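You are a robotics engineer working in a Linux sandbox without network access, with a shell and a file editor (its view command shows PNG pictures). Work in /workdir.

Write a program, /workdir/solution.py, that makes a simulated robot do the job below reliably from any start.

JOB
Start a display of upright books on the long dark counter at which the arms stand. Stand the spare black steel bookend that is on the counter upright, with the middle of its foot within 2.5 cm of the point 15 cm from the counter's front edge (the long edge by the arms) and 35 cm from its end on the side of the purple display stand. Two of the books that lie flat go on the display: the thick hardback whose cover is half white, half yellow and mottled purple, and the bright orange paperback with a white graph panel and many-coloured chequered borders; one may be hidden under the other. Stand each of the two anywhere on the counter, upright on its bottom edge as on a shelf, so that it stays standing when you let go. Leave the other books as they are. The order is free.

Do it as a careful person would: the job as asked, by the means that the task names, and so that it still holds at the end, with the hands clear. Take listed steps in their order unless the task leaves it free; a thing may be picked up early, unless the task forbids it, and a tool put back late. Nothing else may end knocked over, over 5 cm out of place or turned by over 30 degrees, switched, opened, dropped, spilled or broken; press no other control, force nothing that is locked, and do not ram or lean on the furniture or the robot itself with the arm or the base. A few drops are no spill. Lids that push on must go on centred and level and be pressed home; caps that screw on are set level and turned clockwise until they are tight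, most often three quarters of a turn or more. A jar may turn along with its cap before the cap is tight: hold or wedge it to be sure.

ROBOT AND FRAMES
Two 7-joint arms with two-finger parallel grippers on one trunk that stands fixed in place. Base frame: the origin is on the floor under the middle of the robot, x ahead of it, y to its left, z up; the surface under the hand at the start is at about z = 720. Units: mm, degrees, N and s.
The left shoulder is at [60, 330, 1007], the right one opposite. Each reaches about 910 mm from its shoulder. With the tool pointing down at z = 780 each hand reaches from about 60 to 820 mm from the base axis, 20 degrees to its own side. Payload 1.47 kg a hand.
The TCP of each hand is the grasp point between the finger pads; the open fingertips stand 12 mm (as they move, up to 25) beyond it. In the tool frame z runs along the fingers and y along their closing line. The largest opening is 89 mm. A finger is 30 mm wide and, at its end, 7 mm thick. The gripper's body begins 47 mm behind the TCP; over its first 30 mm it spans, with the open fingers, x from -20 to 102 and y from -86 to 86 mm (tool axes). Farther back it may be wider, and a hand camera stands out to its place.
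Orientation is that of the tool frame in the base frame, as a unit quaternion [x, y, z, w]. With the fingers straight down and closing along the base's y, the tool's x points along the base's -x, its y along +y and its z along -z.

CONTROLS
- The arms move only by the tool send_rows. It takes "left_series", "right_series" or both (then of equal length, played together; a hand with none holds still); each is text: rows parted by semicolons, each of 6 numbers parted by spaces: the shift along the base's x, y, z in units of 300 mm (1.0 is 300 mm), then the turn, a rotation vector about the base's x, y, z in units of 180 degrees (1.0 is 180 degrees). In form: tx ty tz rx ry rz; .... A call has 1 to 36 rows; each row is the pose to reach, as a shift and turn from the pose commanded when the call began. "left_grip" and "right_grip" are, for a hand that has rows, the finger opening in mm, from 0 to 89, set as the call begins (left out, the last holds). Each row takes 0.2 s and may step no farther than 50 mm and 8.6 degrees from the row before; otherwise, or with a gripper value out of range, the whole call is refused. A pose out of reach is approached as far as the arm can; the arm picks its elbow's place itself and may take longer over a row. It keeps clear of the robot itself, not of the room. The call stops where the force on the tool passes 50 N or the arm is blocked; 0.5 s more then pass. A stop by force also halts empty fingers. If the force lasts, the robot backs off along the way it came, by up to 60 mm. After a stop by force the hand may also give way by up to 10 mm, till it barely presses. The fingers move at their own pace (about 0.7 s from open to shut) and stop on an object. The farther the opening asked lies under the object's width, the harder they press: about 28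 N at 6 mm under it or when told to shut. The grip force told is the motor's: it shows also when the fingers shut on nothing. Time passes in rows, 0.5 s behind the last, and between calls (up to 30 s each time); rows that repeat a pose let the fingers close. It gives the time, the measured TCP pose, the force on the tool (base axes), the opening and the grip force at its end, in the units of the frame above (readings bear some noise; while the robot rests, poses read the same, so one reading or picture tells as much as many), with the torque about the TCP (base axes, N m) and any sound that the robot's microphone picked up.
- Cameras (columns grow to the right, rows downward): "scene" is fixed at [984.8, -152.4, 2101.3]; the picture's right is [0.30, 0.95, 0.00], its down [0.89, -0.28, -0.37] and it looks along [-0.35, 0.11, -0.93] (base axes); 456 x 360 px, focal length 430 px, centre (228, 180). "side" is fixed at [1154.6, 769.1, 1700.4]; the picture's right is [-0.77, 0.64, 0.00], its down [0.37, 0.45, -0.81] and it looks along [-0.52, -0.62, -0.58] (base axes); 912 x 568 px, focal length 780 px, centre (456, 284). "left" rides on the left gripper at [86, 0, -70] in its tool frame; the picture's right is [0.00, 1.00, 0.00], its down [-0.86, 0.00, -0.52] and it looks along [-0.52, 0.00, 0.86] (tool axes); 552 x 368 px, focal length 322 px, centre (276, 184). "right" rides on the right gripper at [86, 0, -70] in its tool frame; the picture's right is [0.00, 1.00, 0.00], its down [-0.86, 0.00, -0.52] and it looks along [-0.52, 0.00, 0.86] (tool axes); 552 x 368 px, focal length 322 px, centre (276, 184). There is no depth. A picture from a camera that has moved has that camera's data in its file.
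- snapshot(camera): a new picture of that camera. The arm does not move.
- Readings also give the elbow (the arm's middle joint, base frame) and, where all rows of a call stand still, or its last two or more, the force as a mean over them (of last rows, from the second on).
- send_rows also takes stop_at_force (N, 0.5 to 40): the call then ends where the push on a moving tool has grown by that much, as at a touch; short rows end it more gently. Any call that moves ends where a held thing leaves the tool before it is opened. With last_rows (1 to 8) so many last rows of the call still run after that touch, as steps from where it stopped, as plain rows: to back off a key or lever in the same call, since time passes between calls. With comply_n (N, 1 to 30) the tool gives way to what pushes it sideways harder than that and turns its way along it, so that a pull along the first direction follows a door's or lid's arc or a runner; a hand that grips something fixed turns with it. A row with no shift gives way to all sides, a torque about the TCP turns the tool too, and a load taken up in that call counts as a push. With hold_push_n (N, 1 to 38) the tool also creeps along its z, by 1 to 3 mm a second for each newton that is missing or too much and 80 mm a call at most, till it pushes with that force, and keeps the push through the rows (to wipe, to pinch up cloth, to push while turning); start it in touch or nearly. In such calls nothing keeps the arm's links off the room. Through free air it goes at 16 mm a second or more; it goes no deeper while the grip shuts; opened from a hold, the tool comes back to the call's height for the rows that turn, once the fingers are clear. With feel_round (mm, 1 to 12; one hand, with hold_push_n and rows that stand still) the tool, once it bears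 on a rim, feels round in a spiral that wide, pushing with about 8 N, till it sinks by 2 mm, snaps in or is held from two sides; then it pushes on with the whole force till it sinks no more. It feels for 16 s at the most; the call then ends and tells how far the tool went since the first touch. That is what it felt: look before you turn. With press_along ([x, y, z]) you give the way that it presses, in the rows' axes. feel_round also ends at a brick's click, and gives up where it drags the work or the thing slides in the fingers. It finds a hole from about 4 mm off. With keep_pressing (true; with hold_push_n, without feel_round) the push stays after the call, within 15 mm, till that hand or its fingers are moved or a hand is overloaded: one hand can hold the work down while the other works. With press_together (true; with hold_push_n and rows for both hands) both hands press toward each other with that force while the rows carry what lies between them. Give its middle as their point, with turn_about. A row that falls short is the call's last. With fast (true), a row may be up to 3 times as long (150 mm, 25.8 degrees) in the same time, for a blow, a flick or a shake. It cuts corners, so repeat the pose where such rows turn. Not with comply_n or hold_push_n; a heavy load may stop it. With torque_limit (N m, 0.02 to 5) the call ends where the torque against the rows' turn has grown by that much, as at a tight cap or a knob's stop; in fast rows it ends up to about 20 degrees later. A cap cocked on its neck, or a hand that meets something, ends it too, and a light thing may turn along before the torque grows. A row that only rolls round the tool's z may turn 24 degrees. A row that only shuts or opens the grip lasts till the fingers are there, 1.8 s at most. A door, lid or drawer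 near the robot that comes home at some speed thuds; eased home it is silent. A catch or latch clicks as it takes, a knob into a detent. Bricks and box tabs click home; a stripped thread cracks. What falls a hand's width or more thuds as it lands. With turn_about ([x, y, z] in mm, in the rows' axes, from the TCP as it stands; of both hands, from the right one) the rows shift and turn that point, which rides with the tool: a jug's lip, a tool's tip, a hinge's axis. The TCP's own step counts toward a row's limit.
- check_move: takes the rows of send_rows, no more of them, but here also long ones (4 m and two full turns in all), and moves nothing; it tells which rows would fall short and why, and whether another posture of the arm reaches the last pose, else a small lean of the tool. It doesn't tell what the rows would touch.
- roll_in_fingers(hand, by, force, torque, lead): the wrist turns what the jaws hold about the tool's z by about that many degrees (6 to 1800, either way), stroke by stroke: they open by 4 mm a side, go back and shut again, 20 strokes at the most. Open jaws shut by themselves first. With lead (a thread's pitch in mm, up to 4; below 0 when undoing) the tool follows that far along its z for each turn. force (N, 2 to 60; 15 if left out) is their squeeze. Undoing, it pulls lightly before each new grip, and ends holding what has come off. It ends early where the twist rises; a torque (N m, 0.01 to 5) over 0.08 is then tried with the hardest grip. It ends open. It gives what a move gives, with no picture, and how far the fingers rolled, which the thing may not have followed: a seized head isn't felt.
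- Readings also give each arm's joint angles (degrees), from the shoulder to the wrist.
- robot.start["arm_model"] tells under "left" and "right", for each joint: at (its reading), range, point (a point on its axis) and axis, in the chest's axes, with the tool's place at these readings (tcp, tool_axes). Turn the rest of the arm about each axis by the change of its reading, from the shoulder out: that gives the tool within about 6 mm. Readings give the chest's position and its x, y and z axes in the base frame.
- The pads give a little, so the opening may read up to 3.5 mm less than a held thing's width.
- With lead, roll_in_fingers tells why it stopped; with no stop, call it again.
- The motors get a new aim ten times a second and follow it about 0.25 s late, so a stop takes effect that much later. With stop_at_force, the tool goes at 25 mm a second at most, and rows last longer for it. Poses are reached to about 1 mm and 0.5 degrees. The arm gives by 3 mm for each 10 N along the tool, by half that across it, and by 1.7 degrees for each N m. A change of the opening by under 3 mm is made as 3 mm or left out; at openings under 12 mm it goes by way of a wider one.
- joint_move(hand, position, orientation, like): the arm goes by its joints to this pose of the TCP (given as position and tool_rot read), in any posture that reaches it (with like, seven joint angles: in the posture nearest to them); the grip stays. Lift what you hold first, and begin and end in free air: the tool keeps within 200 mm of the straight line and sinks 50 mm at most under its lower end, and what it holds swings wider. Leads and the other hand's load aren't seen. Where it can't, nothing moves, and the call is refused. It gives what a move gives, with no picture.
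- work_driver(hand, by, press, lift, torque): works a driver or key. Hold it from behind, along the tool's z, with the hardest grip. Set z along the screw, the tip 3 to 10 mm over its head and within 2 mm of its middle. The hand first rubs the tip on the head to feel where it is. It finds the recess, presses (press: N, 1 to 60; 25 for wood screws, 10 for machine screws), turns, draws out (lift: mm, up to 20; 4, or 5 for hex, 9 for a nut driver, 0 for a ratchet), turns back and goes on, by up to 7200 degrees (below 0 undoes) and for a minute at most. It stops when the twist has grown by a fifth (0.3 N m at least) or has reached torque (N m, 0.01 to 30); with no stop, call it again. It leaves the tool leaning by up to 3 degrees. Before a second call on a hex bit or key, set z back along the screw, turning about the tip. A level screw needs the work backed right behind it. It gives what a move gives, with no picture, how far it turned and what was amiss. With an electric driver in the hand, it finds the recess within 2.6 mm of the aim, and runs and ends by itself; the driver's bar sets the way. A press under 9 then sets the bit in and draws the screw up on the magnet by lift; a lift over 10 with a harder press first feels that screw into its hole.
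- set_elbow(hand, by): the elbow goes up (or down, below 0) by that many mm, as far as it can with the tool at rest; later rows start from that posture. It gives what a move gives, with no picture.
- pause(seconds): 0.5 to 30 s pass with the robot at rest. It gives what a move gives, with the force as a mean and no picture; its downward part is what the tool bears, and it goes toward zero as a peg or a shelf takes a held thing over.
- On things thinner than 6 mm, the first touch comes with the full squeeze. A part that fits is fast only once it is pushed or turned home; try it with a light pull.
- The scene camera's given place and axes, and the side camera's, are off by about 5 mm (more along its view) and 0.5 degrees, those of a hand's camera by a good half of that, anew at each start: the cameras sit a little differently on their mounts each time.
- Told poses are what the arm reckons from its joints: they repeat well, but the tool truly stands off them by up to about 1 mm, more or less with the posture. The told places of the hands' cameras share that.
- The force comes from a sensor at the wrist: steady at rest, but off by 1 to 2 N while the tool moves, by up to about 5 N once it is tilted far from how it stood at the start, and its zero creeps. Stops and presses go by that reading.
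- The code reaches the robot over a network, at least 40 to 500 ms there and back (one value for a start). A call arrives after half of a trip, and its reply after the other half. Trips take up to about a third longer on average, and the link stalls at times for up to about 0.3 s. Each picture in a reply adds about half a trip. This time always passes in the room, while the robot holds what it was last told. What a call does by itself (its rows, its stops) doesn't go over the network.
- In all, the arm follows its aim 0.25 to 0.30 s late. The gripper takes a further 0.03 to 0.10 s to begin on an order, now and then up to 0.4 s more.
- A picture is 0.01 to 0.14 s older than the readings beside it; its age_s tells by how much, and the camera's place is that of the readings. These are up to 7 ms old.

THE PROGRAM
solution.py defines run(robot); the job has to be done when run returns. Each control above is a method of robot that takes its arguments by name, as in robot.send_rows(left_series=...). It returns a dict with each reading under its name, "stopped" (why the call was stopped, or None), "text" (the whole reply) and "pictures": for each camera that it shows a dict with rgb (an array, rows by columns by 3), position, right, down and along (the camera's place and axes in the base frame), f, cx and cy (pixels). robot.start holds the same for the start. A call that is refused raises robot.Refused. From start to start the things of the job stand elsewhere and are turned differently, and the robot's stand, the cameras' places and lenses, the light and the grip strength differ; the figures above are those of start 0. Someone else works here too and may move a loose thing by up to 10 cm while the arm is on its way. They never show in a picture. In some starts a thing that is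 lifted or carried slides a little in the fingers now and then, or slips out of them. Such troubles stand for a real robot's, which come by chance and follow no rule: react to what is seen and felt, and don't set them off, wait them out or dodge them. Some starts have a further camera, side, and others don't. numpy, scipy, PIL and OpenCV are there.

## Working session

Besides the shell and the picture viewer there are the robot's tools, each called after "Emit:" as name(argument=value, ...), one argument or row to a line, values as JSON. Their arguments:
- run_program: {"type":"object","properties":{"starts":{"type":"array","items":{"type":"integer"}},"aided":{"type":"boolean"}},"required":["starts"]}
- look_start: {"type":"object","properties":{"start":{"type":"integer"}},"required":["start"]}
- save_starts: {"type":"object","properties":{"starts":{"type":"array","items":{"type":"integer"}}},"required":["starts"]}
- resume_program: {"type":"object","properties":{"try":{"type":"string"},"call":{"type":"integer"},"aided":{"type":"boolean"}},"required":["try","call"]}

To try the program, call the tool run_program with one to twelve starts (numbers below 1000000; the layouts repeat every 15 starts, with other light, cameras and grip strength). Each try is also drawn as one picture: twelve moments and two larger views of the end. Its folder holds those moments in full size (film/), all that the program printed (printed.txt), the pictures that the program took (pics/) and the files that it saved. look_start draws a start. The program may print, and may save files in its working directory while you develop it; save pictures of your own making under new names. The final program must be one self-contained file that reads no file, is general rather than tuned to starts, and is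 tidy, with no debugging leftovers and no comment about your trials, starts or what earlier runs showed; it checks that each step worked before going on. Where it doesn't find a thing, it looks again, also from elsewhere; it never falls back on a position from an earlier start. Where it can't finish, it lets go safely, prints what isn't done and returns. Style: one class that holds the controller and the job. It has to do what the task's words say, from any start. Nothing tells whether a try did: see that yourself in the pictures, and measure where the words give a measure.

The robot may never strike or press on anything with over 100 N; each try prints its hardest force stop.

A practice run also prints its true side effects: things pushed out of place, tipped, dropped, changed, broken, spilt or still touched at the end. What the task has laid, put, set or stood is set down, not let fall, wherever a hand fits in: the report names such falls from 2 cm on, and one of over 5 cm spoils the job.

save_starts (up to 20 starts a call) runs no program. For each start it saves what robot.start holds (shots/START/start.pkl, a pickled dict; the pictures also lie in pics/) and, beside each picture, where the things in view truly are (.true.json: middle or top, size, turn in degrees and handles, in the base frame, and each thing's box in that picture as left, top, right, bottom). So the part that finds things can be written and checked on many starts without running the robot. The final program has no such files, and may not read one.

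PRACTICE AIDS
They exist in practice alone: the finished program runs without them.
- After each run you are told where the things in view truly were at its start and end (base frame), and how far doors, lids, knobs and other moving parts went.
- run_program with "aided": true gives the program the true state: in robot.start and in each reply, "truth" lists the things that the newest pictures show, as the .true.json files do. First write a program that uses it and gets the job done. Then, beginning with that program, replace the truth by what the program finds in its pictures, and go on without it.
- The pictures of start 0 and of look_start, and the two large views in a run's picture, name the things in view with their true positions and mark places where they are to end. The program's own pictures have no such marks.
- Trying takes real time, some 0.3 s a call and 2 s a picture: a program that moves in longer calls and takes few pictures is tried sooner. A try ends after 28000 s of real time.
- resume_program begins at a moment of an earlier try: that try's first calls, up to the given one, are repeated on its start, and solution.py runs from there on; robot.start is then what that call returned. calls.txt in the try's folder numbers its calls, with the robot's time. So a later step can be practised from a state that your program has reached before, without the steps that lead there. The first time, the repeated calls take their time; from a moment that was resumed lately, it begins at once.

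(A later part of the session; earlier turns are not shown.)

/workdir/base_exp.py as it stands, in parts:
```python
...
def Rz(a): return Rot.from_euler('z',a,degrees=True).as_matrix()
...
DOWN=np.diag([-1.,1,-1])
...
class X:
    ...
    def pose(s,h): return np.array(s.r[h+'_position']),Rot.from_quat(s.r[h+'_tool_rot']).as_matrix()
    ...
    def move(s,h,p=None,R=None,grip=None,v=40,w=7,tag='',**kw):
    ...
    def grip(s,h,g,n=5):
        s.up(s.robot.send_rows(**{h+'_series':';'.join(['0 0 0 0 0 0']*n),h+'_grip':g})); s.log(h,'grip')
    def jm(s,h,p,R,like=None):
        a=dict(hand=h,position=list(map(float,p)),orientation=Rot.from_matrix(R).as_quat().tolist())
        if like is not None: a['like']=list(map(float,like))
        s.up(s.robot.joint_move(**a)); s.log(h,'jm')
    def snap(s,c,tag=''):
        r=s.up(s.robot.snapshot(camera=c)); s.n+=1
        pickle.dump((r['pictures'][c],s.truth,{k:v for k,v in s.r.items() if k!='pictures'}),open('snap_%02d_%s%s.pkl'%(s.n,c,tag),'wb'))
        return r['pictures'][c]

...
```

Emit:
run_program(
  starts=[0,1,2,3,4,6,7,8,9,10,12,14],
  aided=true,
)

```text
start 0: the program ran to its end; ended at 174 s after 107 calls; force stops 0; side effects: none; picture: runs/005_start0/film.png
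truly, at the start (base frame, mm): spare bookend middle [450.0, 169.0, 817.0], turned -90.0 degrees; table top top [597.0, -50.0, 720.0], turned -90.0 degrees; writing handbook hardback middle [729.0, -175.0, 821.0], turned 90.0 degrees; highland journeys paperback middle [770.0, -170.0, 790.0], turned 90.0 degrees; slip pad middle [548.0, 350.0, 724.0], turned 2.0 degrees; back half of the writing handbook hardback middle [729.0, -175.0, 840.0], turned to -0.0 degrees (shut 0.0, open 178.0)
truly, at the end (base frame, mm): spare bookend middle [395.0, 214.0, 817.0], turned -90.0 degrees; table top top [597.0, -50.0, 720.0], turned -90.0 degrees; writing handbook hardback middle [395.0, 52.0, 826.0], turned 180.0 degrees; highland journeys paperback middle [395.0, -74.0, 828.0], turned 180.0 degrees; back half of the highland journeys paperback middle [395.0, -59.0, 828.0], turned to 0.0 degrees (shut 0.0, open 178.0); back half of the writing handbook hardback middle [395.0, 71.0, 826.0], turned to -0.0 degrees (shut 0.0, open 178.0)
truly, parts that move: back half of the writing handbook hardback turns from 0 (shut) to 178 (open) degrees: -0 at the start, -0 to -0 on the way, -0 at the end; barcode scanner trigger turns from 0 (shut) to 12 (open) degrees: -0 at the start, -0 to -0 on the way, -0 at the end; ink pad lid turns from 0 (shut) to 178 (open) degrees: 178 at the start, 178 to 178 on the way, 178 at the end; back half of the world letters paperback turns from 0 (shut) to 178 (open) degrees: -0 at the start, -0 to -0 on the way, -0 at the end; front half of the home almanac paperback turns from 0 (shut) to 178 (open) degrees: -0 at the start, -0 to -0 on the way, -0 at the end; front half of the old prose paperback turns from 0 (shut) to 178 (open) degrees: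 -0 at the start, -0 to -0 on the way, -0 at the end; back half of the highland journeys paperback turns from 0 (shut) to 178 (open) degrees: -0 at the start, -0 to -0 on the way, 0 at the end; back half of the business basics paperback turns from 0 (shut) to 178 (open) degrees: -0 at the start, -0 to -0 on the way, -0 at the end

start 1: the program ran to its end; ended at 186 s after 106 calls; force stops 0; side effects: none; picture: runs/005_start1/film.png
truly, at the start (base frame, mm): spare bookend middle [410.0, 100.0, 817.0], turned 61.0 degrees; table top top [597.0, -100.0, 720.0], turned -90.0 degrees; writing handbook hardback middle [729.0, -225.0, 821.0], turned 90.0 degrees; highland journeys paperback middle [770.0, -220.0, 790.0], turned 90.0 degrees; slip pad middle [548.0, 300.0, 724.0], turned 2.0 degrees; back half of the writing handbook hardback middle [729.0, -225.0, 840.0], turned to -0.0 degrees (shut 0.0, open 178.0); ink pad middle [534.0, 440.0, 727.0], turned -90.0 degrees
truly, at the end (base frame, mm): spare bookend middle [395.0, 166.0, 817.0], turned 90.0 degrees; table top top [597.0, -100.0, 720.0], turned -90.0 degrees; writing handbook hardback middle [394.0, 3.0, 826.0], turned 180.0 degrees; highland journeys paperback middle [396.0, -125.0, 828.0], turned 180.0 degrees; back half of the highland journeys paperback middle [396.0, -110.0, 828.0], turned to -0.0 degrees (shut 0.0, open 178.0); back half of the writing handbook hardback middle [394.0, 22.0, 826.0], turned to 0.0 degrees (shut 0.0, open 178.0)
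truly, parts that move: back half of the writing handbook hardback turns from 0 (shut) to 178 (open) degrees: -0 at the start, -0 to -0 on the way, 0 at the end; barcode scanner trigger turns from 0 (shut) to 12 (open) degrees: -0 at the start, -0 to -0 on the way, -0 at the end; ink pad lid turns from 0 (shut) to 178 (open) degrees: 178 at the start, 178 to 178 on the way, 178 at the end; back half of the world letters paperback turns from 0 (shut) to 178 (open) degrees: -0 at the start, -0 to -0 on the way, -0 at the end; back half of the highland journeys paperback turns from 0 (shut) to 178 (open) degrees: -0 at the start, -0 to -0 on the way, -0 at the end; back half of the business basics paperback turns from 0 (shut) to 178 (open) degrees: -0 at the start, -0 to -0 on the way, -0 at the end; back half of the hundred years paperback turns from 0 (shut) to 178 (open) degrees: -0 at the start, -0 to -0 on the way, -0 at the end; front half of the school diaries paperback turns from 0 (shut) to 178 (open) degrees: -0 at the start, -0 to -0 on the way, -0 at the end

start 2: the program ran to its end; ended at 213 s after 106 calls; force stops 0; side effects: none; picture: runs/005_start2/film.png
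truly, at the start (base frame, mm): spare bookend middle [376.0, 210.0, 817.0], turned -173.0 degrees; table top top [597.0, -100.0, 720.0], turned -90.0 degrees; writing handbook hardback middle [729.0, -225.0, 821.0], turned 90.0 degrees; highland journeys paperback middle [770.0, -220.0, 790.0], turned 90.0 degrees; back half of the writing handbook hardback middle [729.0, -225.0, 840.0], turned to -0.0 degrees (shut 0.0, open 178.0); back half of the highland journeys paperback middle [770.0, -220.0, 805.0], turned to -0.0 degrees (shut 0.0, open 178.0); slip pad middle [548.0, 300.0, 724.0], turned 2.0 degrees
truly, at the end (base frame, mm): spare bookend middle [394.0, 162.0, 817.0], turned -90.0 degrees; table top top [597.0, -100.0, 720.0], turned -90.0 degrees; writing handbook hardback middle [396.0, 4.0, 826.0], turned 180.0 degrees; highland journeys paperback middle [396.0, -125.0, 828.0], turned 180.0 degrees; back half of the highland journeys paperback middle [396.0, -111.0, 828.0], turned to -0.0 degrees (shut 0.0, open 178.0); back half of the writing handbook hardback middle [396.0, 23.0, 826.0], turned to -0.0 degrees (shut 0.0, open 178.0)
truly, parts that move: back half of the writing handbook hardback turns from 0 (shut) to 178 (open) degrees: -0 at the start, -0 to -0 on the way, -0 at the end; back half of the highland journeys paperback turns from 0 (shut) to 178 (open) degrees: -0 at the start, -0 to -0 on the way, -0 at the end; barcode scanner trigger turns from 0 (shut) to 12 (open) degrees: -0 at the start, -0 to -0 on the way, -0 at the end; ink pad lid turns from 0 (shut) to 178 (open) degrees: 178 at the start, 178 to 178 on the way, 178 at the end; back half of the business basics paperback turns from 0 (shut) to 178 (open) degrees: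 -0 at the start, -0 to -0 on the way, -0 at the end; back half of the hundred years paperback turns from 0 (shut) to 178 (open) degrees: -0 at the start, -0 to -0 on the way, -0 at the end; front half of the school diaries paperback turns from 0 (shut) to 178 (open) degrees: -0 at the start, -0 to -0 on the way, -0 at the end; back half of the world letters paperback turns from 0 (shut) to 178 (open) degrees: -0 at the start, -0 to -0 on the way, -0 at the end

start 3: the program ran to its end; ended at 178 s after 107 calls; force stops 0; side effects: none; picture: runs/005_start3/film.png
truly, at the start (base frame, mm): spare bookend middle [380.0, -102.0, 817.0], turned -34.0 degrees; table top top [597.0, -100.0, 720.0], turned -90.0 degrees; writing handbook hardback middle [729.0, -225.0, 821.0], turned 90.0 degrees; highland journeys paperback middle [770.0, -220.0, 790.0], turned 90.0 degrees; slip pad middle [548.0, 300.0, 724.0], turned 2.0 degrees; back half of the writing handbook hardback middle [729.0, -225.0, 840.0], turned to -0.0 degrees (shut 0.0, open 178.0); back half of the highland journeys paperback middle [770.0, -220.0, 805.0], turned to -0.0 degrees (shut 0.0, open 178.0)
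truly, at the end (base frame, mm): spare bookend middle [396.0, 163.0, 817.0], turned -90.0 degrees; table top top [597.0, -100.0, 720.0], turned -90.0 degrees; writing handbook hardback middle [406.0, 5.0, 826.0], turned 180.0 degrees; highland journeys paperback middle [425.0, -125.0, 828.0], turned 180.0 degrees; back half of the highland journeys paperback middle [425.0, -111.0, 828.0], turned to -0.0 degrees (shut 0.0, open 178.0); back half of the writing handbook hardback middle [406.0, 24.0, 826.0], turned to 0.0 degrees (shut 0.0, open 178.0)
truly, parts that move: back half of the writing handbook hardback turns from 0 (shut) to 178 (open) degrees: -0 at the start, -0 to -0 on the way, 0 at the end; back half of the highland journeys paperback turns from 0 (shut) to 178 (open) degrees: -0 at the start, -0 to -0 on the way, -0 at the end; barcode scanner trigger turns from 0 (shut) to 12 (open) degrees: -0 at the start, -0 to -0 on the way, -0 at the end; back half of the hundred years paperback turns from 0 (shut) to 178 (open) degrees: -0 at the start, -0 to -0 on the way, -0 at the end; back half of the business basics paperback turns from 0 (shut) to 178 (open) degrees: -0 at the start, -0 to -0 on the way, -0 at the end; ink pad lid turns from 0 (shut) to 178 (open) degrees: 178 at the start, 178 to 178 on the way, 178 at the end; front half of the school diaries paperback turns from 0 (shut) to 178 (open) degrees: -0 at the start, -0 to -0 on the way, -0 at the end; back half of the world letters paperback turns from 0 (shut) to 178 (open) degrees: -0 at the start, -0 to -0 on the way, -0 at the end

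start 4: the program ran to its end; ended at 169 s after 106 calls; force stops 0; side effects: none; picture: runs/005_start4/film.png
truly, at the start (base frame, mm): spare bookend middle [333.0, -27.0, 817.0], turned -118.0 degrees; table top top [547.0, -50.0, 720.0], turned -90.0 degrees; writing handbook hardback middle [679.0, -175.0, 821.0], turned 90.0 degrees; highland journeys paperback middle [720.0, -170.0, 790.0], turned 90.0 degrees; back half of the writing handbook hardback middle [679.0, -175.0, 840.0], turned to -0.0 degrees (shut 0.0, open 178.0); back half of the highland journeys paperback middle [720.0, -170.0, 805.0], turned to -0.0 degrees (shut 0.0, open 178.0); back half of the business basics paperback middle [767.0, -165.0, 776.0], turned to -0.0 degrees (shut 0.0, open 178.0); back half of the hundred years paperback middle [749.0, -163.0, 753.0], turned to -0.0 degrees (shut 0.0, open 178.0); slip pad middle [498.0, 350.0, 724.0], turned 2.0 degrees
truly, at the end (base frame, mm): spare bookend middle [345.0, 213.0, 817.0], turned -90.0 degrees; table top top [547.0, -50.0, 720.0], turned -90.0 degrees; writing handbook hardback middle [346.0, 53.0, 826.0], turned 180.0 degrees; highland journeys paperback middle [345.0, -75.0, 828.0], turned 180.0 degrees; back half of the highland journeys paperback middle [345.0, -61.0, 828.0], turned to -0.0 degrees (shut 0.0, open 178.0); back half of the writing handbook hardback middle [346.0, 72.0, 826.0], turned to -0.0 degrees (shut 0.0, open 178.0)
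truly, parts that move: back half of the writing handbook hardback turns from 0 (shut) to 178 (open) degrees: -0 at the start, -0 to -0 on the way, -0 at the end; back half of the highland journeys paperback turns from 0 (shut) to 178 (open) degrees: -0 at the start, -0 to -0 on the way, -0 at the end; back half of the business basics paperback turns from 0 (shut) to 178 (open) degrees: -0 at the start, -0 to -0 on the way, -0 at the end; back half of the hundred years paperback turns from 0 (shut) to 178 (open) degrees: -0 at the start, -0 to -0 on the way, -0 at the end; ink pad lid turns from 0 (shut) to 178 (open) degrees: 178 at the start, 178 to 178 on the way, 178 at the end; barcode scanner trigger turns from 0 (shut) to 12 (open) degrees: -0 at the start, -0 to -0 on the way, -0 at the end; front half of the school diaries paperback turns from 0 (shut) to 178 (open) degrees: -0 at the start, -0 to -0 on the way, -0 at the end; back half of the world letters paperback turns from 0 (shut) to 178 (open) degrees: -0 at the start, -0 to -0 on the way, -0 at the end

start 6: the program ran to its end; ended at 211 s after 107 calls; force stops 0; side effects: none; picture: runs/005_start6/film.png
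truly, at the start (base frame, mm): spare bookend middle [411.0, -27.0, 817.0], turned -31.0 degrees; table top top [647.0, 0.0, 720.0], turned -90.0 degrees; writing handbook hardback middle [779.0, -125.0, 821.0], turned 90.0 degrees; highland journeys paperback middle [820.0, -120.0, 790.0], turned 90.0 degrees; back half of the writing handbook hardback middle [779.0, -125.0, 840.0], turned to -0.0 degrees (shut 0.0, open 178.0); slip pad middle [598.0, 400.0, 724.0], turned 2.0 degrees
truly, at the end (base frame, mm): spare bookend middle [445.0, 262.0, 817.0], turned -90.0 degrees; table top top [647.0, 0.0, 720.0], turned -90.0 degrees; writing handbook hardback middle [401.0, 103.0, 826.0], turned 180.0 degrees; highland journeys paperback middle [402.0, -26.0, 828.0], turned 180.0 degrees; back half of the highland journeys paperback middle [402.0, -12.0, 828.0], turned to -0.0 degrees (shut 0.0, open 178.0); back half of the writing handbook hardback middle [401.0, 122.0, 826.0], turned to 0.0 degrees (shut 0.0, open 178.0)
truly, parts that move: back half of the writing handbook hardback turns from 0 (shut) to 178 (open) degrees: -0 at the start, -0 to -0 on the way, 0 at the end; barcode scanner trigger turns from 0 (shut) to 12 (open) degrees: -0 at the start, -0 to -0 on the way, -0 at the end; back half of the highland journeys paperback turns from 0 (shut) to 178 (open) degrees: -0 at the start, -0 to -0 on the way, -0 at the end; ink pad lid turns from 0 (shut) to 178 (open) degrees: 178 at the start, 178 to 178 on the way, 178 at the end; back half of the business basics paperback turns from 0 (shut) to 178 (open) degrees: -0 at the start, -0 to -0 on the way, -0 at the end; back half of the hundred years paperback turns from 0 (shut) to 178 (open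) degrees: -0 at the start, -0 to -0 on the way, -0 at the end; front half of the school diaries paperback turns from 0 (shut) to 178 (open) degrees: -0 at the start, -0 to -0 on the way, -0 at the end; back half of the world letters paperback turns from 0 (shut) to 178 (open) degrees: -0 at the start, -0 to -0 on the way, -0 at the end

start 7: the program ran to its end; ended at 213 s after 106 calls; force stops 0; side effects: none; picture: runs/005_start7/film.png
truly, at the start (base frame, mm): spare bookend middle [401.0, 147.0, 817.0], turned -133.0 degrees; table top top [597.0, 0.0, 720.0], turned -90.0 degrees; writing handbook hardback middle [729.0, -125.0, 821.0], turned 90.0 degrees; highland journeys paperback middle [770.0, -120.0, 790.0], turned 90.0 degrees; back half of the writing handbook hardback middle [729.0, -125.0, 840.0], turned to -0.0 degrees (shut 0.0, open 178.0); slip pad middle [548.0, 400.0, 724.0], turned 2.0 degrees; back half of the highland journeys paperback middle [770.0, -120.0, 805.0], turned to -0.0 degrees (shut 0.0, open 178.0); sponge middle [530.0, -470.0, 736.0]
truly, at the end (base frame, mm): spare bookend middle [394.0, 263.0, 817.0], turned -90.0 degrees; table top top [597.0, 0.0, 720.0], turned -90.0 degrees; writing handbook hardback middle [395.0, 104.0, 826.0], turned -180.0 degrees; highland journeys paperback middle [396.0, -24.0, 828.0], turned 180.0 degrees; back half of the highland journeys paperback middle [396.0, -9.0, 828.0], turned to -0.0 degrees (shut 0.0, open 178.0); back half of the writing handbook hardback middle [395.0, 123.0, 826.0], turned to 0.0 degrees (shut 0.0, open 178.0)
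truly, parts that move: back half of the writing handbook hardback turns from 0 (shut) to 178 (open) degrees: -0 at the start, -0 to -0 on the way, 0 at the end; back half of the highland journeys paperback turns from 0 (shut) to 178 (open) degrees: -0 at the start, -0 to -0 on the way, -0 at the end; barcode scanner trigger turns from 0 (shut) to 12 (open) degrees: -0 at the start, -0 to -0 on the way, -0 at the end; back half of the world letters paperback turns from 0 (shut) to 178 (open) degrees: -0 at the start, -0 to -0 on the way, -0 at the end; ink pad lid turns from 0 (shut) to 178 (open) degrees: 178 at the start, 178 to 178 on the way, 178 at the end; back half of the business basics paperback turns from 0 (shut) to 178 (open) degrees: -0 at the start, -0 to -0 on the way, -0 at the end; back half of the hundred years paperback turns from 0 (shut) to 178 (open) degrees: -0 at the start, -0 to -0 on the way, -0 at the end; front half of the school diaries paperback turns from 0 (shut) to 178 (open) degrees: -0 at the start, -0 to -0 on the way, -0 at the end

start 8: the program ran to its end; ended at 217 s after 106 calls; force stops 0; side effects: none; picture: runs/005_start8/film.png
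truly, at the start (base frame, mm): spare bookend middle [415.0, 29.0, 817.0], turned 77.0 degrees; table top top [547.0, -50.0, 720.0], turned -90.0 degrees; writing handbook hardback middle [679.0, -175.0, 821.0], turned 90.0 degrees; highland journeys paperback middle [720.0, -170.0, 790.0], turned 90.0 degrees; slip pad middle [498.0, 350.0, 724.0], turned 2.0 degrees; back half of the writing handbook hardback middle [679.0, -175.0, 840.0], turned to -0.0 degrees (shut 0.0, open 178.0); back half of the world letters paperback middle [768.0, 71.0, 761.0], turned to -0.0 degrees (shut 0.0, open 178.0); back half of the highland journeys paperback middle [720.0, -170.0, 805.0], turned to -0.0 degrees (shut 0.0, open 178.0); ink pad middle [484.0, 490.0, 727.0], turned -90.0 degrees; world letters paperback middle [768.0, 71.0, 754.0], turned -48.0 degrees; ink pad lid middle [558.0, 490.0, 723.0], turned to 178.0 degrees (shut 0.0, open 178.0); front half of the home almanac paperback middle [782.0, 108.0, 730.0], turned to -0.0 degrees (shut 0.0, open 178.0); front half of the old prose paperback middle [792.0, 92.0, 746.0], turned to -0.0 degrees (shut 0.0, open 178.0); home almanac paperback middle [782.0, 108.0, 723.0], turned -54.0 degrees; old prose paperback middle [792.0, 92.0, 738.0], turned -43.0 degrees; rubber stamp middle [630.0, 510.0, 759.0], turned -80.0 degrees
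truly, at the end (base frame, mm): spare bookend middle [345.0, 217.0, 817.0], turned 90.0 degrees; table top top [547.0, -50.0, 720.0], turned -90.0 degrees; writing handbook hardback middle [345.0, 54.0, 826.0], turned 179.0 degrees; highland journeys paperback middle [346.0, -75.0, 828.0], turned -180.0 degrees; back half of the highland journeys paperback middle [346.0, -60.0, 828.0], turned to -0.0 degrees (shut 0.0, open 178.0); back half of the writing handbook hardback middle [345.0, 73.0, 826.0], turned to 0.0 degrees (shut 0.0, open 178.0)
truly, parts that move: back half of the writing handbook hardback turns from 0 (shut) to 178 (open) degrees: -0 at the start, -0 to -0 on the way, 0 at the end; back half of the world letters paperback turns from 0 (shut) to 178 (open) degrees: -0 at the start, -0 to -0 on the way, -0 at the end; back half of the highland journeys paperback turns from 0 (shut) to 178 (open) degrees: -0 at the start, -0 to -0 on the way, -0 at the end; ink pad lid turns from 0 (shut) to 178 (open) degrees: 178 at the start, 178 to 178 on the way, 178 at the end; front half of the home almanac paperback turns from 0 (shut) to 178 (open) degrees: -0 at the start, -0 to -0 on the way, -0 at the end; front half of the old prose paperback turns from 0 (shut) to 178 (open) degrees: -0 at the start, -0 to -0 on the way, -0 at the end; back half of the business basics paperback turns from 0 (shut) to 178 (open) degrees: -0 at the start, -0 to -0 on the way, -0 at the end; back half of the hundred years paperback turns from 0 (shut) to 178 (open) degrees: -0 at the start, -0 to -0 on the way, -0 at the end

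start 9: the program ran to its end; ended at 210 s after 107 calls; force stops 0; side effects: none; picture: runs/005_start9/film.png
truly, at the start (base frame, mm): spare bookend middle [290.0, -18.0, 817.0], turned -50.0 degrees; table top top [547.0, -100.0, 720.0], turned -90.0 degrees; writing handbook hardback middle [679.0, -225.0, 821.0], turned 90.0 degrees; highland journeys paperback middle [720.0, -220.0, 790.0], turned 90.0 degrees; slip pad middle [498.0, 300.0, 724.0], turned 2.0 degrees; back half of the writing handbook hardback middle [679.0, -225.0, 840.0], turned to -0.0 degrees (shut 0.0, open 178.0); back half of the world letters paperback middle [768.0, 21.0, 761.0], turned to -0.0 degrees (shut 0.0, open 178.0); back half of the highland journeys paperback middle [720.0, -220.0, 805.0], turned to -0.0 degrees (shut 0.0, open 178.0); world letters paperback middle [768.0, 21.0, 754.0], turned -48.0 degrees; ink pad middle [484.0, 440.0, 727.0], turned -90.0 degrees; front half of the home almanac paperback middle [782.0, 58.0, 730.0], turned to -0.0 degrees (shut 0.0, open 178.0); front half of the old prose paperback middle [792.0, 42.0, 746.0], turned to -0.0 degrees (shut 0.0, open 178.0); home almanac paperback middle [782.0, 58.0, 723.0], turned -54.0 degrees; old prose paperback middle [792.0, 42.0, 738.0], turned -43.0 degrees; ink pad lid middle [558.0, 440.0, 723.0], turned to 178.0 degrees (shut 0.0, open 178.0)
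truly, at the end (base frame, mm): spare bookend middle [345.0, 163.0, 817.0], turned -90.0 degrees; table top top [547.0, -100.0, 720.0], turned -90.0 degrees; writing handbook hardback middle [345.0, 2.0, 826.0], turned 180.0 degrees; highland journeys paperback middle [383.0, -125.0, 828.0], turned 180.0 degrees; back half of the highland journeys paperback middle [383.0, -110.0, 828.0], turned to 0.0 degrees (shut 0.0, open 178.0); back half of the writing handbook hardback middle [345.0, 21.0, 826.0], turned to 0.0 degrees (shut 0.0, open 178.0)
truly, parts that move: back half of the writing handbook hardback turns from 0 (shut) to 178 (open) degrees: -0 at the start, -0 to -0 on the way, 0 at the end; back half of the world letters paperback turns from 0 (shut) to 178 (open) degrees: -0 at the start, -0 to -0 on the way, -0 at the end; back half of the highland journeys paperback turns from 0 (shut) to 178 (open) degrees: -0 at the start, -0 to -0 on the way, 0 at the end; front half of the home almanac paperback turns from 0 (shut) to 178 (open) degrees: -0 at the start, -0 to -0 on the way, -0 at the end; front half of the old prose paperback turns from 0 (shut) to 178 (open) degrees: -0 at the start, -0 to -0 on the way, -0 at the end; ink pad lid turns from 0 (shut) to 178 (open) degrees: 178 at the start, 178 to 178 on the way, 178 at the end; barcode scanner trigger turns from 0 (shut) to 12 (open) degrees: -0 at the start, -0 to -0 on the way, -0 at the end; back half of the business basics paperback turns from 0 (shut) to 178 (open) degrees: -0 at the start, -0 to -0 on the way, -0 at the end

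start 10: the program ran to its end; ended at 171 s after 106 calls; force stops 0; side effects: none; picture: runs/005_start10/film.png
truly, at the start (base frame, mm): spare bookend middle [340.0, -84.0, 817.0], turned 177.0 degrees; table top top [597.0, 0.0, 720.0], turned -90.0 degrees; writing handbook hardback middle [729.0, -125.0, 821.0], turned 90.0 degrees; highland journeys paperback middle [770.0, -120.0, 790.0], turned 90.0 degrees; back half of the writing handbook hardback middle [729.0, -125.0, 840.0], turned to -0.0 degrees (shut 0.0, open 178.0); sponge middle [530.0, -470.0, 736.0]; barcode scanner trigger middle [541.0, -575.0, 845.0], turned to -0.0 degrees (shut 0.0, open 12.0); slip pad middle [548.0, 400.0, 724.0], turned 2.0 degrees; barcode scanner middle [575.0, -575.0, 816.0], turned -90.0 degrees; back half of the highland journeys paperback middle [770.0, -120.0, 805.0], turned to -0.0 degrees (shut 0.0, open 178.0); back half of the world letters paperback middle [818.0, 121.0, 761.0], turned to -0.0 degrees (shut 0.0, open 178.0); world letters paperback middle [818.0, 121.0, 754.0], turned -48.0 degrees
truly, at the end (base frame, mm): spare bookend middle [395.0, 263.0, 817.0], turned -90.0 degrees; table top top [597.0, 0.0, 720.0], turned -90.0 degrees; writing handbook hardback middle [395.0, 103.0, 826.0], turned 180.0 degrees; highland journeys paperback middle [394.0, -25.0, 828.0], turned 180.0 degrees; back half of the highland journeys paperback middle [394.0, -11.0, 828.0], turned to -0.0 degrees (shut 0.0, open 178.0); back half of the writing handbook hardback middle [395.0, 122.0, 826.0], turned to -0.0 degrees (shut 0.0, open 178.0)
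truly, parts that move: back half of the writing handbook hardback turns from 0 (shut) to 178 (open) degrees: -0 at the start, -0 to -0 on the way, -0 at the end; barcode scanner trigger turns from 0 (shut) to 12 (open) degrees: -0 at the start, -0 to -0 on the way, -0 at the end; back half of the highland journeys paperback turns from 0 (shut) to 178 (open) degrees: -0 at the start, -0 to -0 on the way, -0 at the end; back half of the world letters paperback turns from 0 (shut) to 178 (open) degrees: -0 at the start, -0 to -0 on the way, -0 at the end; ink pad lid turns from 0 (shut) to 178 (open) degrees: 178 at the start, 178 to 178 on the way, 178 at the end; back half of the business basics paperback turns from 0 (shut) to 178 (open) degrees: -0 at the start, -0 to -0 on the way, -0 at the end; back half of the hundred years paperback turns from 0 (shut) to 178 (open) degrees: -0 at the start, -0 to -0 on the way, -0 at the end; front half of the school diaries paperback turns from 0 (shut) to 178 (open) degrees: -0 at the start, -0 to -0 on the way, -0 at the end

start 12: the program ran to its end; ended at 204 s after 116 calls; force stops 0; side effects: none; picture: runs/005_start12/film.png
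truly, at the start (base frame, mm): spare bookend middle [374.0, 334.0, 817.0], turned -98.0 degrees; table top top [647.0, 0.0, 720.0], turned -90.0 degrees; writing handbook hardback middle [779.0, -125.0, 821.0], turned 90.0 degrees; highland journeys paperback middle [820.0, -120.0, 790.0], turned 90.0 degrees; back half of the writing handbook hardback middle [779.0, -125.0, 840.0], turned to -0.0 degrees (shut 0.0, open 178.0); back half of the highland journeys paperback middle [820.0, -120.0, 805.0], turned to -0.0 degrees (shut 0.0, open 178.0); slip pad middle [598.0, 400.0, 724.0], turned 2.0 degrees
truly, at the end (base frame, mm): spare bookend middle [444.0, 263.0, 817.0], turned -90.0 degrees; table top top [647.0, 0.0, 720.0], turned -90.0 degrees; writing handbook hardback middle [400.0, 104.0, 826.0], turned 180.0 degrees; highland journeys paperback middle [401.0, -26.0, 828.0], turned 180.0 degrees; back half of the highland journeys paperback middle [401.0, -11.0, 828.0], turned to -0.0 degrees (shut 0.0, open 178.0); back half of the writing handbook hardback middle [400.0, 123.0, 826.0], turned to 0.0 degrees (shut 0.0, open 178.0)
truly, parts that move: back half of the writing handbook hardback turns from 0 (shut) to 178 (open) degrees: -0 at the start, -0 to -0 on the way, 0 at the end; back half of the highland journeys paperback turns from 0 (shut) to 178 (open) degrees: -0 at the start, -0 to -0 on the way, -0 at the end; barcode scanner trigger turns from 0 (shut) to 12 (open) degrees: -0 at the start, -0 to -0 on the way, -0 at the end; ink pad lid turns from 0 (shut) to 178 (open) degrees: 178 at the start, 178 to 178 on the way, 178 at the end; back half of the business basics paperback turns from 0 (shut) to 178 (open) degrees: -0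 at the start, -0 to -0 on the way, -0 at the end; back half of the hundred years paperback turns from 0 (shut) to 178 (open) degrees: -0 at the start, -0 to -0 on the way, -0 at the end; front half of the school diaries paperback turns from 0 (shut) to 178 (open) degrees: -0 at the start, -0 to -0 on the way, -0 at the end; back half of the world letters paperback turns from 0 (shut) to 178 (open) degrees: -0 at the start, -0 to -0 on the way, -0 at the end

start 14: the program ran to its end; ended at 239 s after 127 calls; force stops 0; side effects: none; picture: runs/005_start14/film.png
truly, at the start (base frame, mm): spare bookend middle [381.0, -235.0, 817.0], turned 141.0 degrees; table top top [597.0, -100.0, 720.0], turned -90.0 degrees; writing handbook hardback middle [729.0, -225.0, 821.0], turned 90.0 degrees; highland journeys paperback middle [770.0, -220.0, 790.0], turned 90.0 degrees; slip pad middle [548.0, 300.0, 724.0], turned 2.0 degrees; back half of the writing handbook hardback middle [729.0, -225.0, 840.0], turned to -0.0 degrees (shut 0.0, open 178.0); back half of the world letters paperback middle [818.0, 21.0, 761.0], turned to -0.0 degrees (shut 0.0, open 178.0); world letters paperback middle [818.0, 21.0, 754.0], turned -48.0 degrees; front half of the old prose paperback middle [842.0, 42.0, 746.0], turned to -0.0 degrees (shut 0.0, open 178.0); front half of the home almanac paperback middle [832.0, 58.0, 730.0], turned to -0.0 degrees (shut 0.0, open 178.0); home almanac paperback middle [832.0, 58.0, 723.0], turned -54.0 degrees; old prose paperback middle [842.0, 42.0, 738.0], turned -43.0 degrees; back half of the highland journeys paperback middle [770.0, -220.0, 805.0], turned to -0.0 degrees (shut 0.0, open 178.0); sponge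 middle [530.0, -570.0, 736.0]; ink pad middle [534.0, 440.0, 727.0], turned -90.0 degrees; barcode scanner trigger middle [541.0, -675.0, 845.0], turned to -0.0 degrees (shut 0.0, open 12.0)
truly, at the end (base frame, mm): spare bookend middle [394.0, 167.0, 817.0], turned 90.0 degrees; table top top [597.0, -100.0, 720.0], turned -90.0 degrees; writing handbook hardback middle [421.0, 1.0, 826.0], turned 180.0 degrees; highland journeys paperback middle [396.0, -123.0, 828.0], turned 180.0 degrees; back half of the highland journeys paperback middle [396.0, -109.0, 828.0], turned to -0.0 degrees (shut 0.0, open 178.0); back half of the writing handbook hardback middle [421.0, 20.0, 826.0], turned to -0.0 degrees (shut 0.0, open 178.0)
truly, parts that move: back half of the writing handbook hardback turns from 0 (shut) to 178 (open) degrees: -0 at the start, -0 to -0 on the way, -0 at the end; back half of the world letters paperback turns from 0 (shut) to 178 (open) degrees: -0 at the start, -0 to -0 on the way, -0 at the end; front half of the old prose paperback turns from 0 (shut) to 178 (open) degrees: -0 at the start, -0 to -0 on the way, -0 at the end; front half of the home almanac paperback turns from 0 (shut) to 178 (open) degrees: -0 at the start, -0 to -0 on the way, -0 at the end; back half of the highland journeys paperback turns from 0 (shut) to 178 (open) degrees: -0 at the start, -0 to -0 on the way, -0 at the end; barcode scanner trigger turns from 0 (shut) to 12 (open) degrees: -0 at the start, -0 to -0 on the way, -0 at the end; back half of the hundred years paperback turns from 0 (shut) to 178 (open) degrees: -0 at the start, -0 to -0 on the way, -0 at the end; back half of the business basics paperback turns from 0 (shut) to 178 (open) degrees: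 -0 at the start, -0 to -0 on the way, -0 at the end
```

```bash
cd /workdir; grep -c MOVED runs/005*/log.txt | tr '\n' ' '; echo; for s in 3 9 14; do echo == $s; grep -E '^(lift|carry|down|draw|in|pause|MOVED)' runs/005_start$s/log.txt | cut -c1-150 | sed 's/stopped in row/STOP/; s/(.*hand).*//' | { if [ $s = 3 ]; then cat; elif [ $s = 9 ]; then tail -10; else head -22; fi; }; done
```

```text
runs/005_start0/log.txt:0 runs/005_start1/log.txt:0 runs/005_start10/log.txt:0 runs/005_start12/log.txt:1 runs/005_start14/log.txt:0 runs/005_start2/log.txt:0 runs/005_start3/log.txt:0 runs/005_start4/log.txt:0 runs/005_start6/log.txt:0 runs/005_start7/log.txt:0 runs/005_start8/log.txt:0 runs/005_start9/log.txt:0 
== 3
lift l 34.4 375 -99 900 F 0 0.1 -2.8 T -0.01 -0.01 -0.01 gap 2.0 25 obj [382, -103, 834] y-34 t0 rel [1, 8, 66] 
carry l 37.9 394 171 900 F 0 -0.2 -2.9 T 0.03 0 -0.01 gap 2.0 25 obj [396, 162, 834] y-90 t1 rel [1, 8, 66] 
down l 40.5 395 171 884 F 0 0.2 -2.6 T -0.03 0.01 0 gap 2.0 24 obj [396, 163, 818] y-90 t0 rel [1, 8, 66] STOP 8 
in r 70.0 636 -225 836 F -0.6 -1.7 0.1 T -0.01 0.03 0.22 gap 58.1 0 obj [729, -225, 821] y90 t0 rel [0, -15, 93] 
draw r 75.1 617 -224 833 F -1.1 -1.8 -0.8 T 0.1 0.46 0.12 gap 38.0 28 obj [711, -225, 822] y90 t1 rel [-1, -10, 95] 
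in2 r 79.7 635 -224 830 F -0.6 -1.6 0 T -0.02 0.01 0.22 gap 47.5 0 obj [711, -226, 821] y90 t0 rel [-2, -9, 76] 
lift r 83.5 635 -225 846 F -0.5 -1.1 -7.9 T 0.01 0.6 0.15 gap 38.0 28 obj [711, -226, 835] y90 t1 rel [-1, -11, 76] 
carry r 87.1 457 -224 859 F -0.8 -1.4 -8.9 T 0.21 0.7 0.25 gap 38.0 28 obj [534, -249, 850] y77 t1 rel [-11, -10, 80] 
carry r 91.0 437 -224 881 F -1.4 -0.7 -9.7 T 0.32 0.21 0.11 gap 38.0 28 obj [480, -251, 817] y68 t45 rel [-11, -10, 80] 
carry r 95.0 398 -225 925 F -0.4 0 -8 T 0.11 0.07 -0.01 gap 38.0 28 obj [385, -232, 845] y70 t90 rel [-11, -10, 80] 
carry r 100.1 394 15 925 F -0.3 0 -8.7 T 0.02 0.06 -0.02 gap 38.0 28 obj [406, 5, 844] y180 t91 rel [-12, -9, 81] 
down r 103.0 395 15 910 F -0.2 -0.1 -7.7 T -0.04 0.09 0 gap 38.0 28 obj [406, 4, 830] y180 t91 rel [-11, -10, 80] STOP 8 
pause r 104.2 394 16 910 F -0.6 0.1 -8.7 T 0 0.02 -0.01 gap 38.0 28 obj [405, 5, 830] y180 t91 rel [-11, -9, 80] 
in r 134.7 674 -220 802 F -0.4 -1.5 0.1 T -0.01 0.03 0.21 gap 48.8 0 obj [770, -220, 790] y90 t0 rel [0, -12, 96] 
draw r 139.8 655 -221 800 F -0.6 -1.4 -1.1 T -0.1 0.43 0.17 gap 28.7 28 obj [751, -221, 792] y90 t1 rel [0, -7, 96] 
in2 r 144.4 674 -220 797 F -0.8 -1.6 -0.5 T -0.01 -0.06 0.22 gap 38.9 0 obj [752, -221, 790] y90 t0 rel [0, -7, 78] 
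lift r 148.2 674 -221 812 F 0.3 -1.9 -6.6 T 0 0.47 0.23 gap 28.7 28 obj [752, -221, 804] y90 t1 rel [0, -7, 78] 
carry r 152.3 456 -220 827 F -1.3 -1.7 -7.2 T 0.08 0.48 0.27 gap 29.0 28 obj [532, -233, 818] y80 t1 rel [0, -8, 77] 
carry r 156.2 437 -221 880 F -1.3 -0.8 -8.3 T 0.16 0.07 0.12 gap 29.0 27 obj [484, -238, 821] y70 t45 rel [0, -8, 77] 
carry r 160.1 397 -219 925 F -0.9 0.2 -7 T -0.01 -0.11 -0.01 gap 28.7 28 obj [390, -218, 845] y70 t90 rel [-1, -7, 80] 
carry r 165.2 395 -116 925 F 0 -0.5 0 T -0.07 -0.08 -0.09 gap 28.7 28 obj [425, -124, 828] y180 t91 rel [-30, -7, 97] 
down r 167.0 395 -116 925 F -0.1 -0.6 0.3 T -0.02 -0.01 -0.01 gap 28.7 28 obj [425, -124, 828] y180 t91 rel [-30, -7, 97] STOP 3 (right hand
pause r 168.2 395 -116 925 F -0.1 -0.3 -0.1 T -0.05 0.01 -0.01 gap 28.7 27 obj [425, -124, 828] y180 t91 rel [-30, -7, 97] 
== 9
in r 157.6 624 -220 803 F 0.5 -1.5 -1.3 T -0.03 -0.18 0.19 gap 48.9 0 obj [720, -220, 790] y90 t0 rel [0, -13, 96] 
draw r 162.9 605 -221 798 F 1.3 -1 -1.1 T -0.05 -0.21 0.14 gap 28.9 28 obj [702, -221, 791] y90 t0 rel [0, -7, 97] 
in2 r 168.6 624 -221 798 F 0.5 -0.9 -1.5 T -0.02 -0.22 0.11 gap 38.7 0 obj [700, -220, 790] y90 t0 rel [1, -8, 76] 
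lift r 173.9 625 -221 812 F 0.9 -1.2 -7.9 T -0.03 0.39 0.16 gap 28.9 28 obj [701, -221, 804] y90 t0 rel [0, -8, 76] 
carry r 179.2 407 -220 827 F 1.3 -1.4 -7.9 T 0.03 0.35 0.12 gap 29.1 28 obj [483, -233, 820] y80 t0 rel [1, -8, 77] 
carry r 183.3 387 -220 880 F 0.6 -0.7 -7.2 T 0.17 0.38 0.04 gap 29.1 28 obj [433, -236, 820] y70 t46 rel [1, -8, 77] 
carry r 187.6 347 -219 926 F -0.4 -0.4 -6.8 T 0.1 0.05 0.01 gap 28.9 28 obj [340, -216, 848] y70 t91 rel [0, -8, 77] 
carry r 192.9 345 -116 928 F 1.3 -1.3 -0.3 T 0.06 0.04 -0.01 gap 29.1 28 obj [383, -125, 828] y180 t91 rel [-37, -8, 100] 
down r 195.6 345 -115 928 F 0 -0.9 -4 T 0.01 0.03 -0.05 gap 28.9 28 obj [383, -125, 828] y180 t91 rel [-38, -8, 100] STOP 3 
pause r 197.1 345 -115 928 F 0.3 -1 -5 T -0.01 0.14 -0.05 gap 28.9 28 obj [383, -124, 829] y180 t91 rel [-38, -7, 99] 
== 14
lift r 38.5 386 -239 900 F -0.1 -0.3 -0.2 T 0.05 0 -0.01 gap 1.9 18 obj [380, -233, 819] y141 t0 rel [0, -8, 81] 
carry r 42.0 364 14 900 F 0.2 -0.2 -0.1 T 0.06 0.01 -0.01 gap 1.9 18 obj [364, 23, 819] y90 t0 rel [0, -9, 81] 
down r 44.2 364 14 899 F 0.1 0 0.1 T 0.08 -0.19 0.01 gap 1.9 17 obj [365, 22, 818] y90 t0 rel [1, -8, 81] STOP 4 
lift l 78.8 365 16 900 F 0 0.1 -3 T -0.01 -0.01 0.01 gap 1.9 18 obj [364, 24, 833] y90 t0 rel [-1, -8, 67] 
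carry l 81.3 394 160 900 F -0.1 -0.5 -0.1 T -0.05 -0.04 0 gap 1.9 17 obj [393, 168, 818] y90 t0 rel [-2, -9, 82] 
down l 83.2 395 159 900 F -0.6 0.2 0.1 T 0.01 -0.05 0.01 gap 1.9 17 obj [394, 167, 818] y90 t0 rel [-1, -8, 82] STOP 2 
in r 116.0 635 -225 836 F -0.1 0.2 0.1 T 0.04 0.05 -0.01 gap 58.1 0 obj [729, -225, 821] y90 t0 rel [0, -15, 94] 
draw r 122.2 616 -226 832 F -0.9 0.3 -0.5 T 0.03 0.12 0.03 gap 38.1 20 obj [710, -225, 822] y90 t0 rel [0, -9, 94] 
in2 r 127.6 634 -226 831 F -0.1 0.2 -0.4 T 0.05 -0.02 -0.02 gap 47.7 0 obj [710, -225, 821] y90 t0 rel [1, -10, 76] 
lift r 132.0 634 -226 842 F 0.2 0.1 -9.5 T 0.04 0.64 -0.01 gap 38.1 21 obj [710, -226, 831] y90 t2 rel [0, -10, 76] 
carry r 137.2 458 -225 864 F -0.1 0.4 -8.5 T 0.18 0.69 -0.03 gap 38.1 20 obj [533, -238, 855] y80 t0 rel [0, -10, 76] 
carry r 141.3 436 -225 879 F 0.2 -0.1 -8.8 T 0.18 0.5 -0.02 gap 38.5 21 obj [481, -240, 819] y70 t45 rel [1, -10, 76] 
carry r 145.6 397 -225 925 F -0.1 -0.4 -8.8 T 0.09 0.12 0.01 gap 38.1 21 obj [388, -222, 849] y70 t91 rel [0, -10, 76] 
carry r 150.9 395 15 928 F 0.7 -2.3 0.4 T -0.07 0.15 0.01 gap 38.1 21 obj [422, 3, 826] y180 t91 rel [-27, -10, 103] 
down r 153.7 394 16 929 F -0.6 -0.3 -6.1 T 0.18 0.1 0.02 gap 38.1 21 obj [421, 3, 827] y-180 t92 rel [-26, -11, 102] STOP 4 
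pause r 155.2 394 15 929 F -0.1 -1.1 -6.6 T -0.04 0.08 -0.09 gap 38.1 21 obj [421, 3, 827] y180 t91 rel [-27, -11, 102] 
in r 188.9 674 -220 802 F -0.1 0 -0.2 T 0.05 0.01 0.02 gap 48.8 0 obj [770, -220, 790] y90 t0 rel [0, -12, 96] 
draw r 194.2 654 -219 798 F 1.1 0 0.1 T -0.02 -0.04 -0.05 gap 28.9 21 obj [751, -219, 791] y90 t0 rel [0, -7, 97] 
in2 r 199.1 674 -220 798 F -0.1 0.1 -0.2 T 0.04 0.02 0 gap 38.9 0 obj [751, -220, 790] y91 t0 rel [0, -8, 77] 
lift r 203.6 674 -220 812 F 0 0.3 -6.9 T 0.05 0.56 -0.03 gap 28.9 21 obj [751, -221, 804] y91 t1 rel [0, -8, 77] 
carry r 208.6 457 -220 828 F -0.2 0.4 -6.9 T 0.16 0.57 -0.03 gap 32.6 20 obj [534, -233, 815] y81 t5 rel [0, -13, 78] 
carry r 212.8 437 -220 880 F -0.2 -0.1 -6.5 T 0.17 0.42 0 gap 31.1 20 obj [482, -236, 816] y70 t48 rel [0, -12, 79] 
```

```bash
cd /workdir; cat > e4.py <<'EOF'
LEVEL=np.array([[0,1,0],[0,0,1],[1,0,0]],float).T
def run(robot):
    s=X(robot)
    tc=np.array(s.truth['table top']['top']); goal=np.array([tc[0]-352.5+150,tc[1]+615-350])
    for h,sg in (('left',1),('right',-1)):
        p=s.pose(h)[0]; s.move(h,[p[0],p[1],1120])
    s.move('left',[330,450,1150],Rz(70)@DOWN)
    name,T='writing handbook hardback',38
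    s.cur=name
    s.snap('scene')
    b=s.truth[name]; c=np.array(b['centre'],float); c[2]=b['foot_top_z'][0]+T/2; L=b['size'][1]
    R=Rz(b['yaw']-90)@LEVEL; u=R[:,2]
    s.jm('right',[c[0]-170,c[1],1080],R,like=[26,-6,0,150,-148,59,75])
    top=c-u*L/2
    s.move('right',top-u*40+[0,0,5],R,grip=T+20)
    s.move('right',top+u*12+[0,0,5],R,v=5,stop_at_force=4,tag='in')
    p=s.pose('right')[0]; p[2]=c[2]; dep=(p-top)@u
    s.move('right',p,R,v=2,grip=0); s.grip('right',0,3)
    s.move('right',p-u*(32-dep)+[0,0,2],R,v=5,tag='draw')
    s.move('right',p-u*(32-dep),R,v=5)
    s.grip('right',T+10,3)
    s.move('right',p,R,v=5,stop_at_force=4,tag='in2')
    s.grip('right',0)
    p=s.pose('right')[0]
    s.move('right',p+[0,0,15],R,v=4,tag='lift')
    for k in range(16):
        s.move('right',p+[-60*(k%2==0),0,15+3*k],R,v=15,tag='carry')
        if s.r['right_finger_gap']<10: break
    s.snap('scene')
EOF
cat base_exp.py e4.py > solution.py
```

```text
(no output)
```

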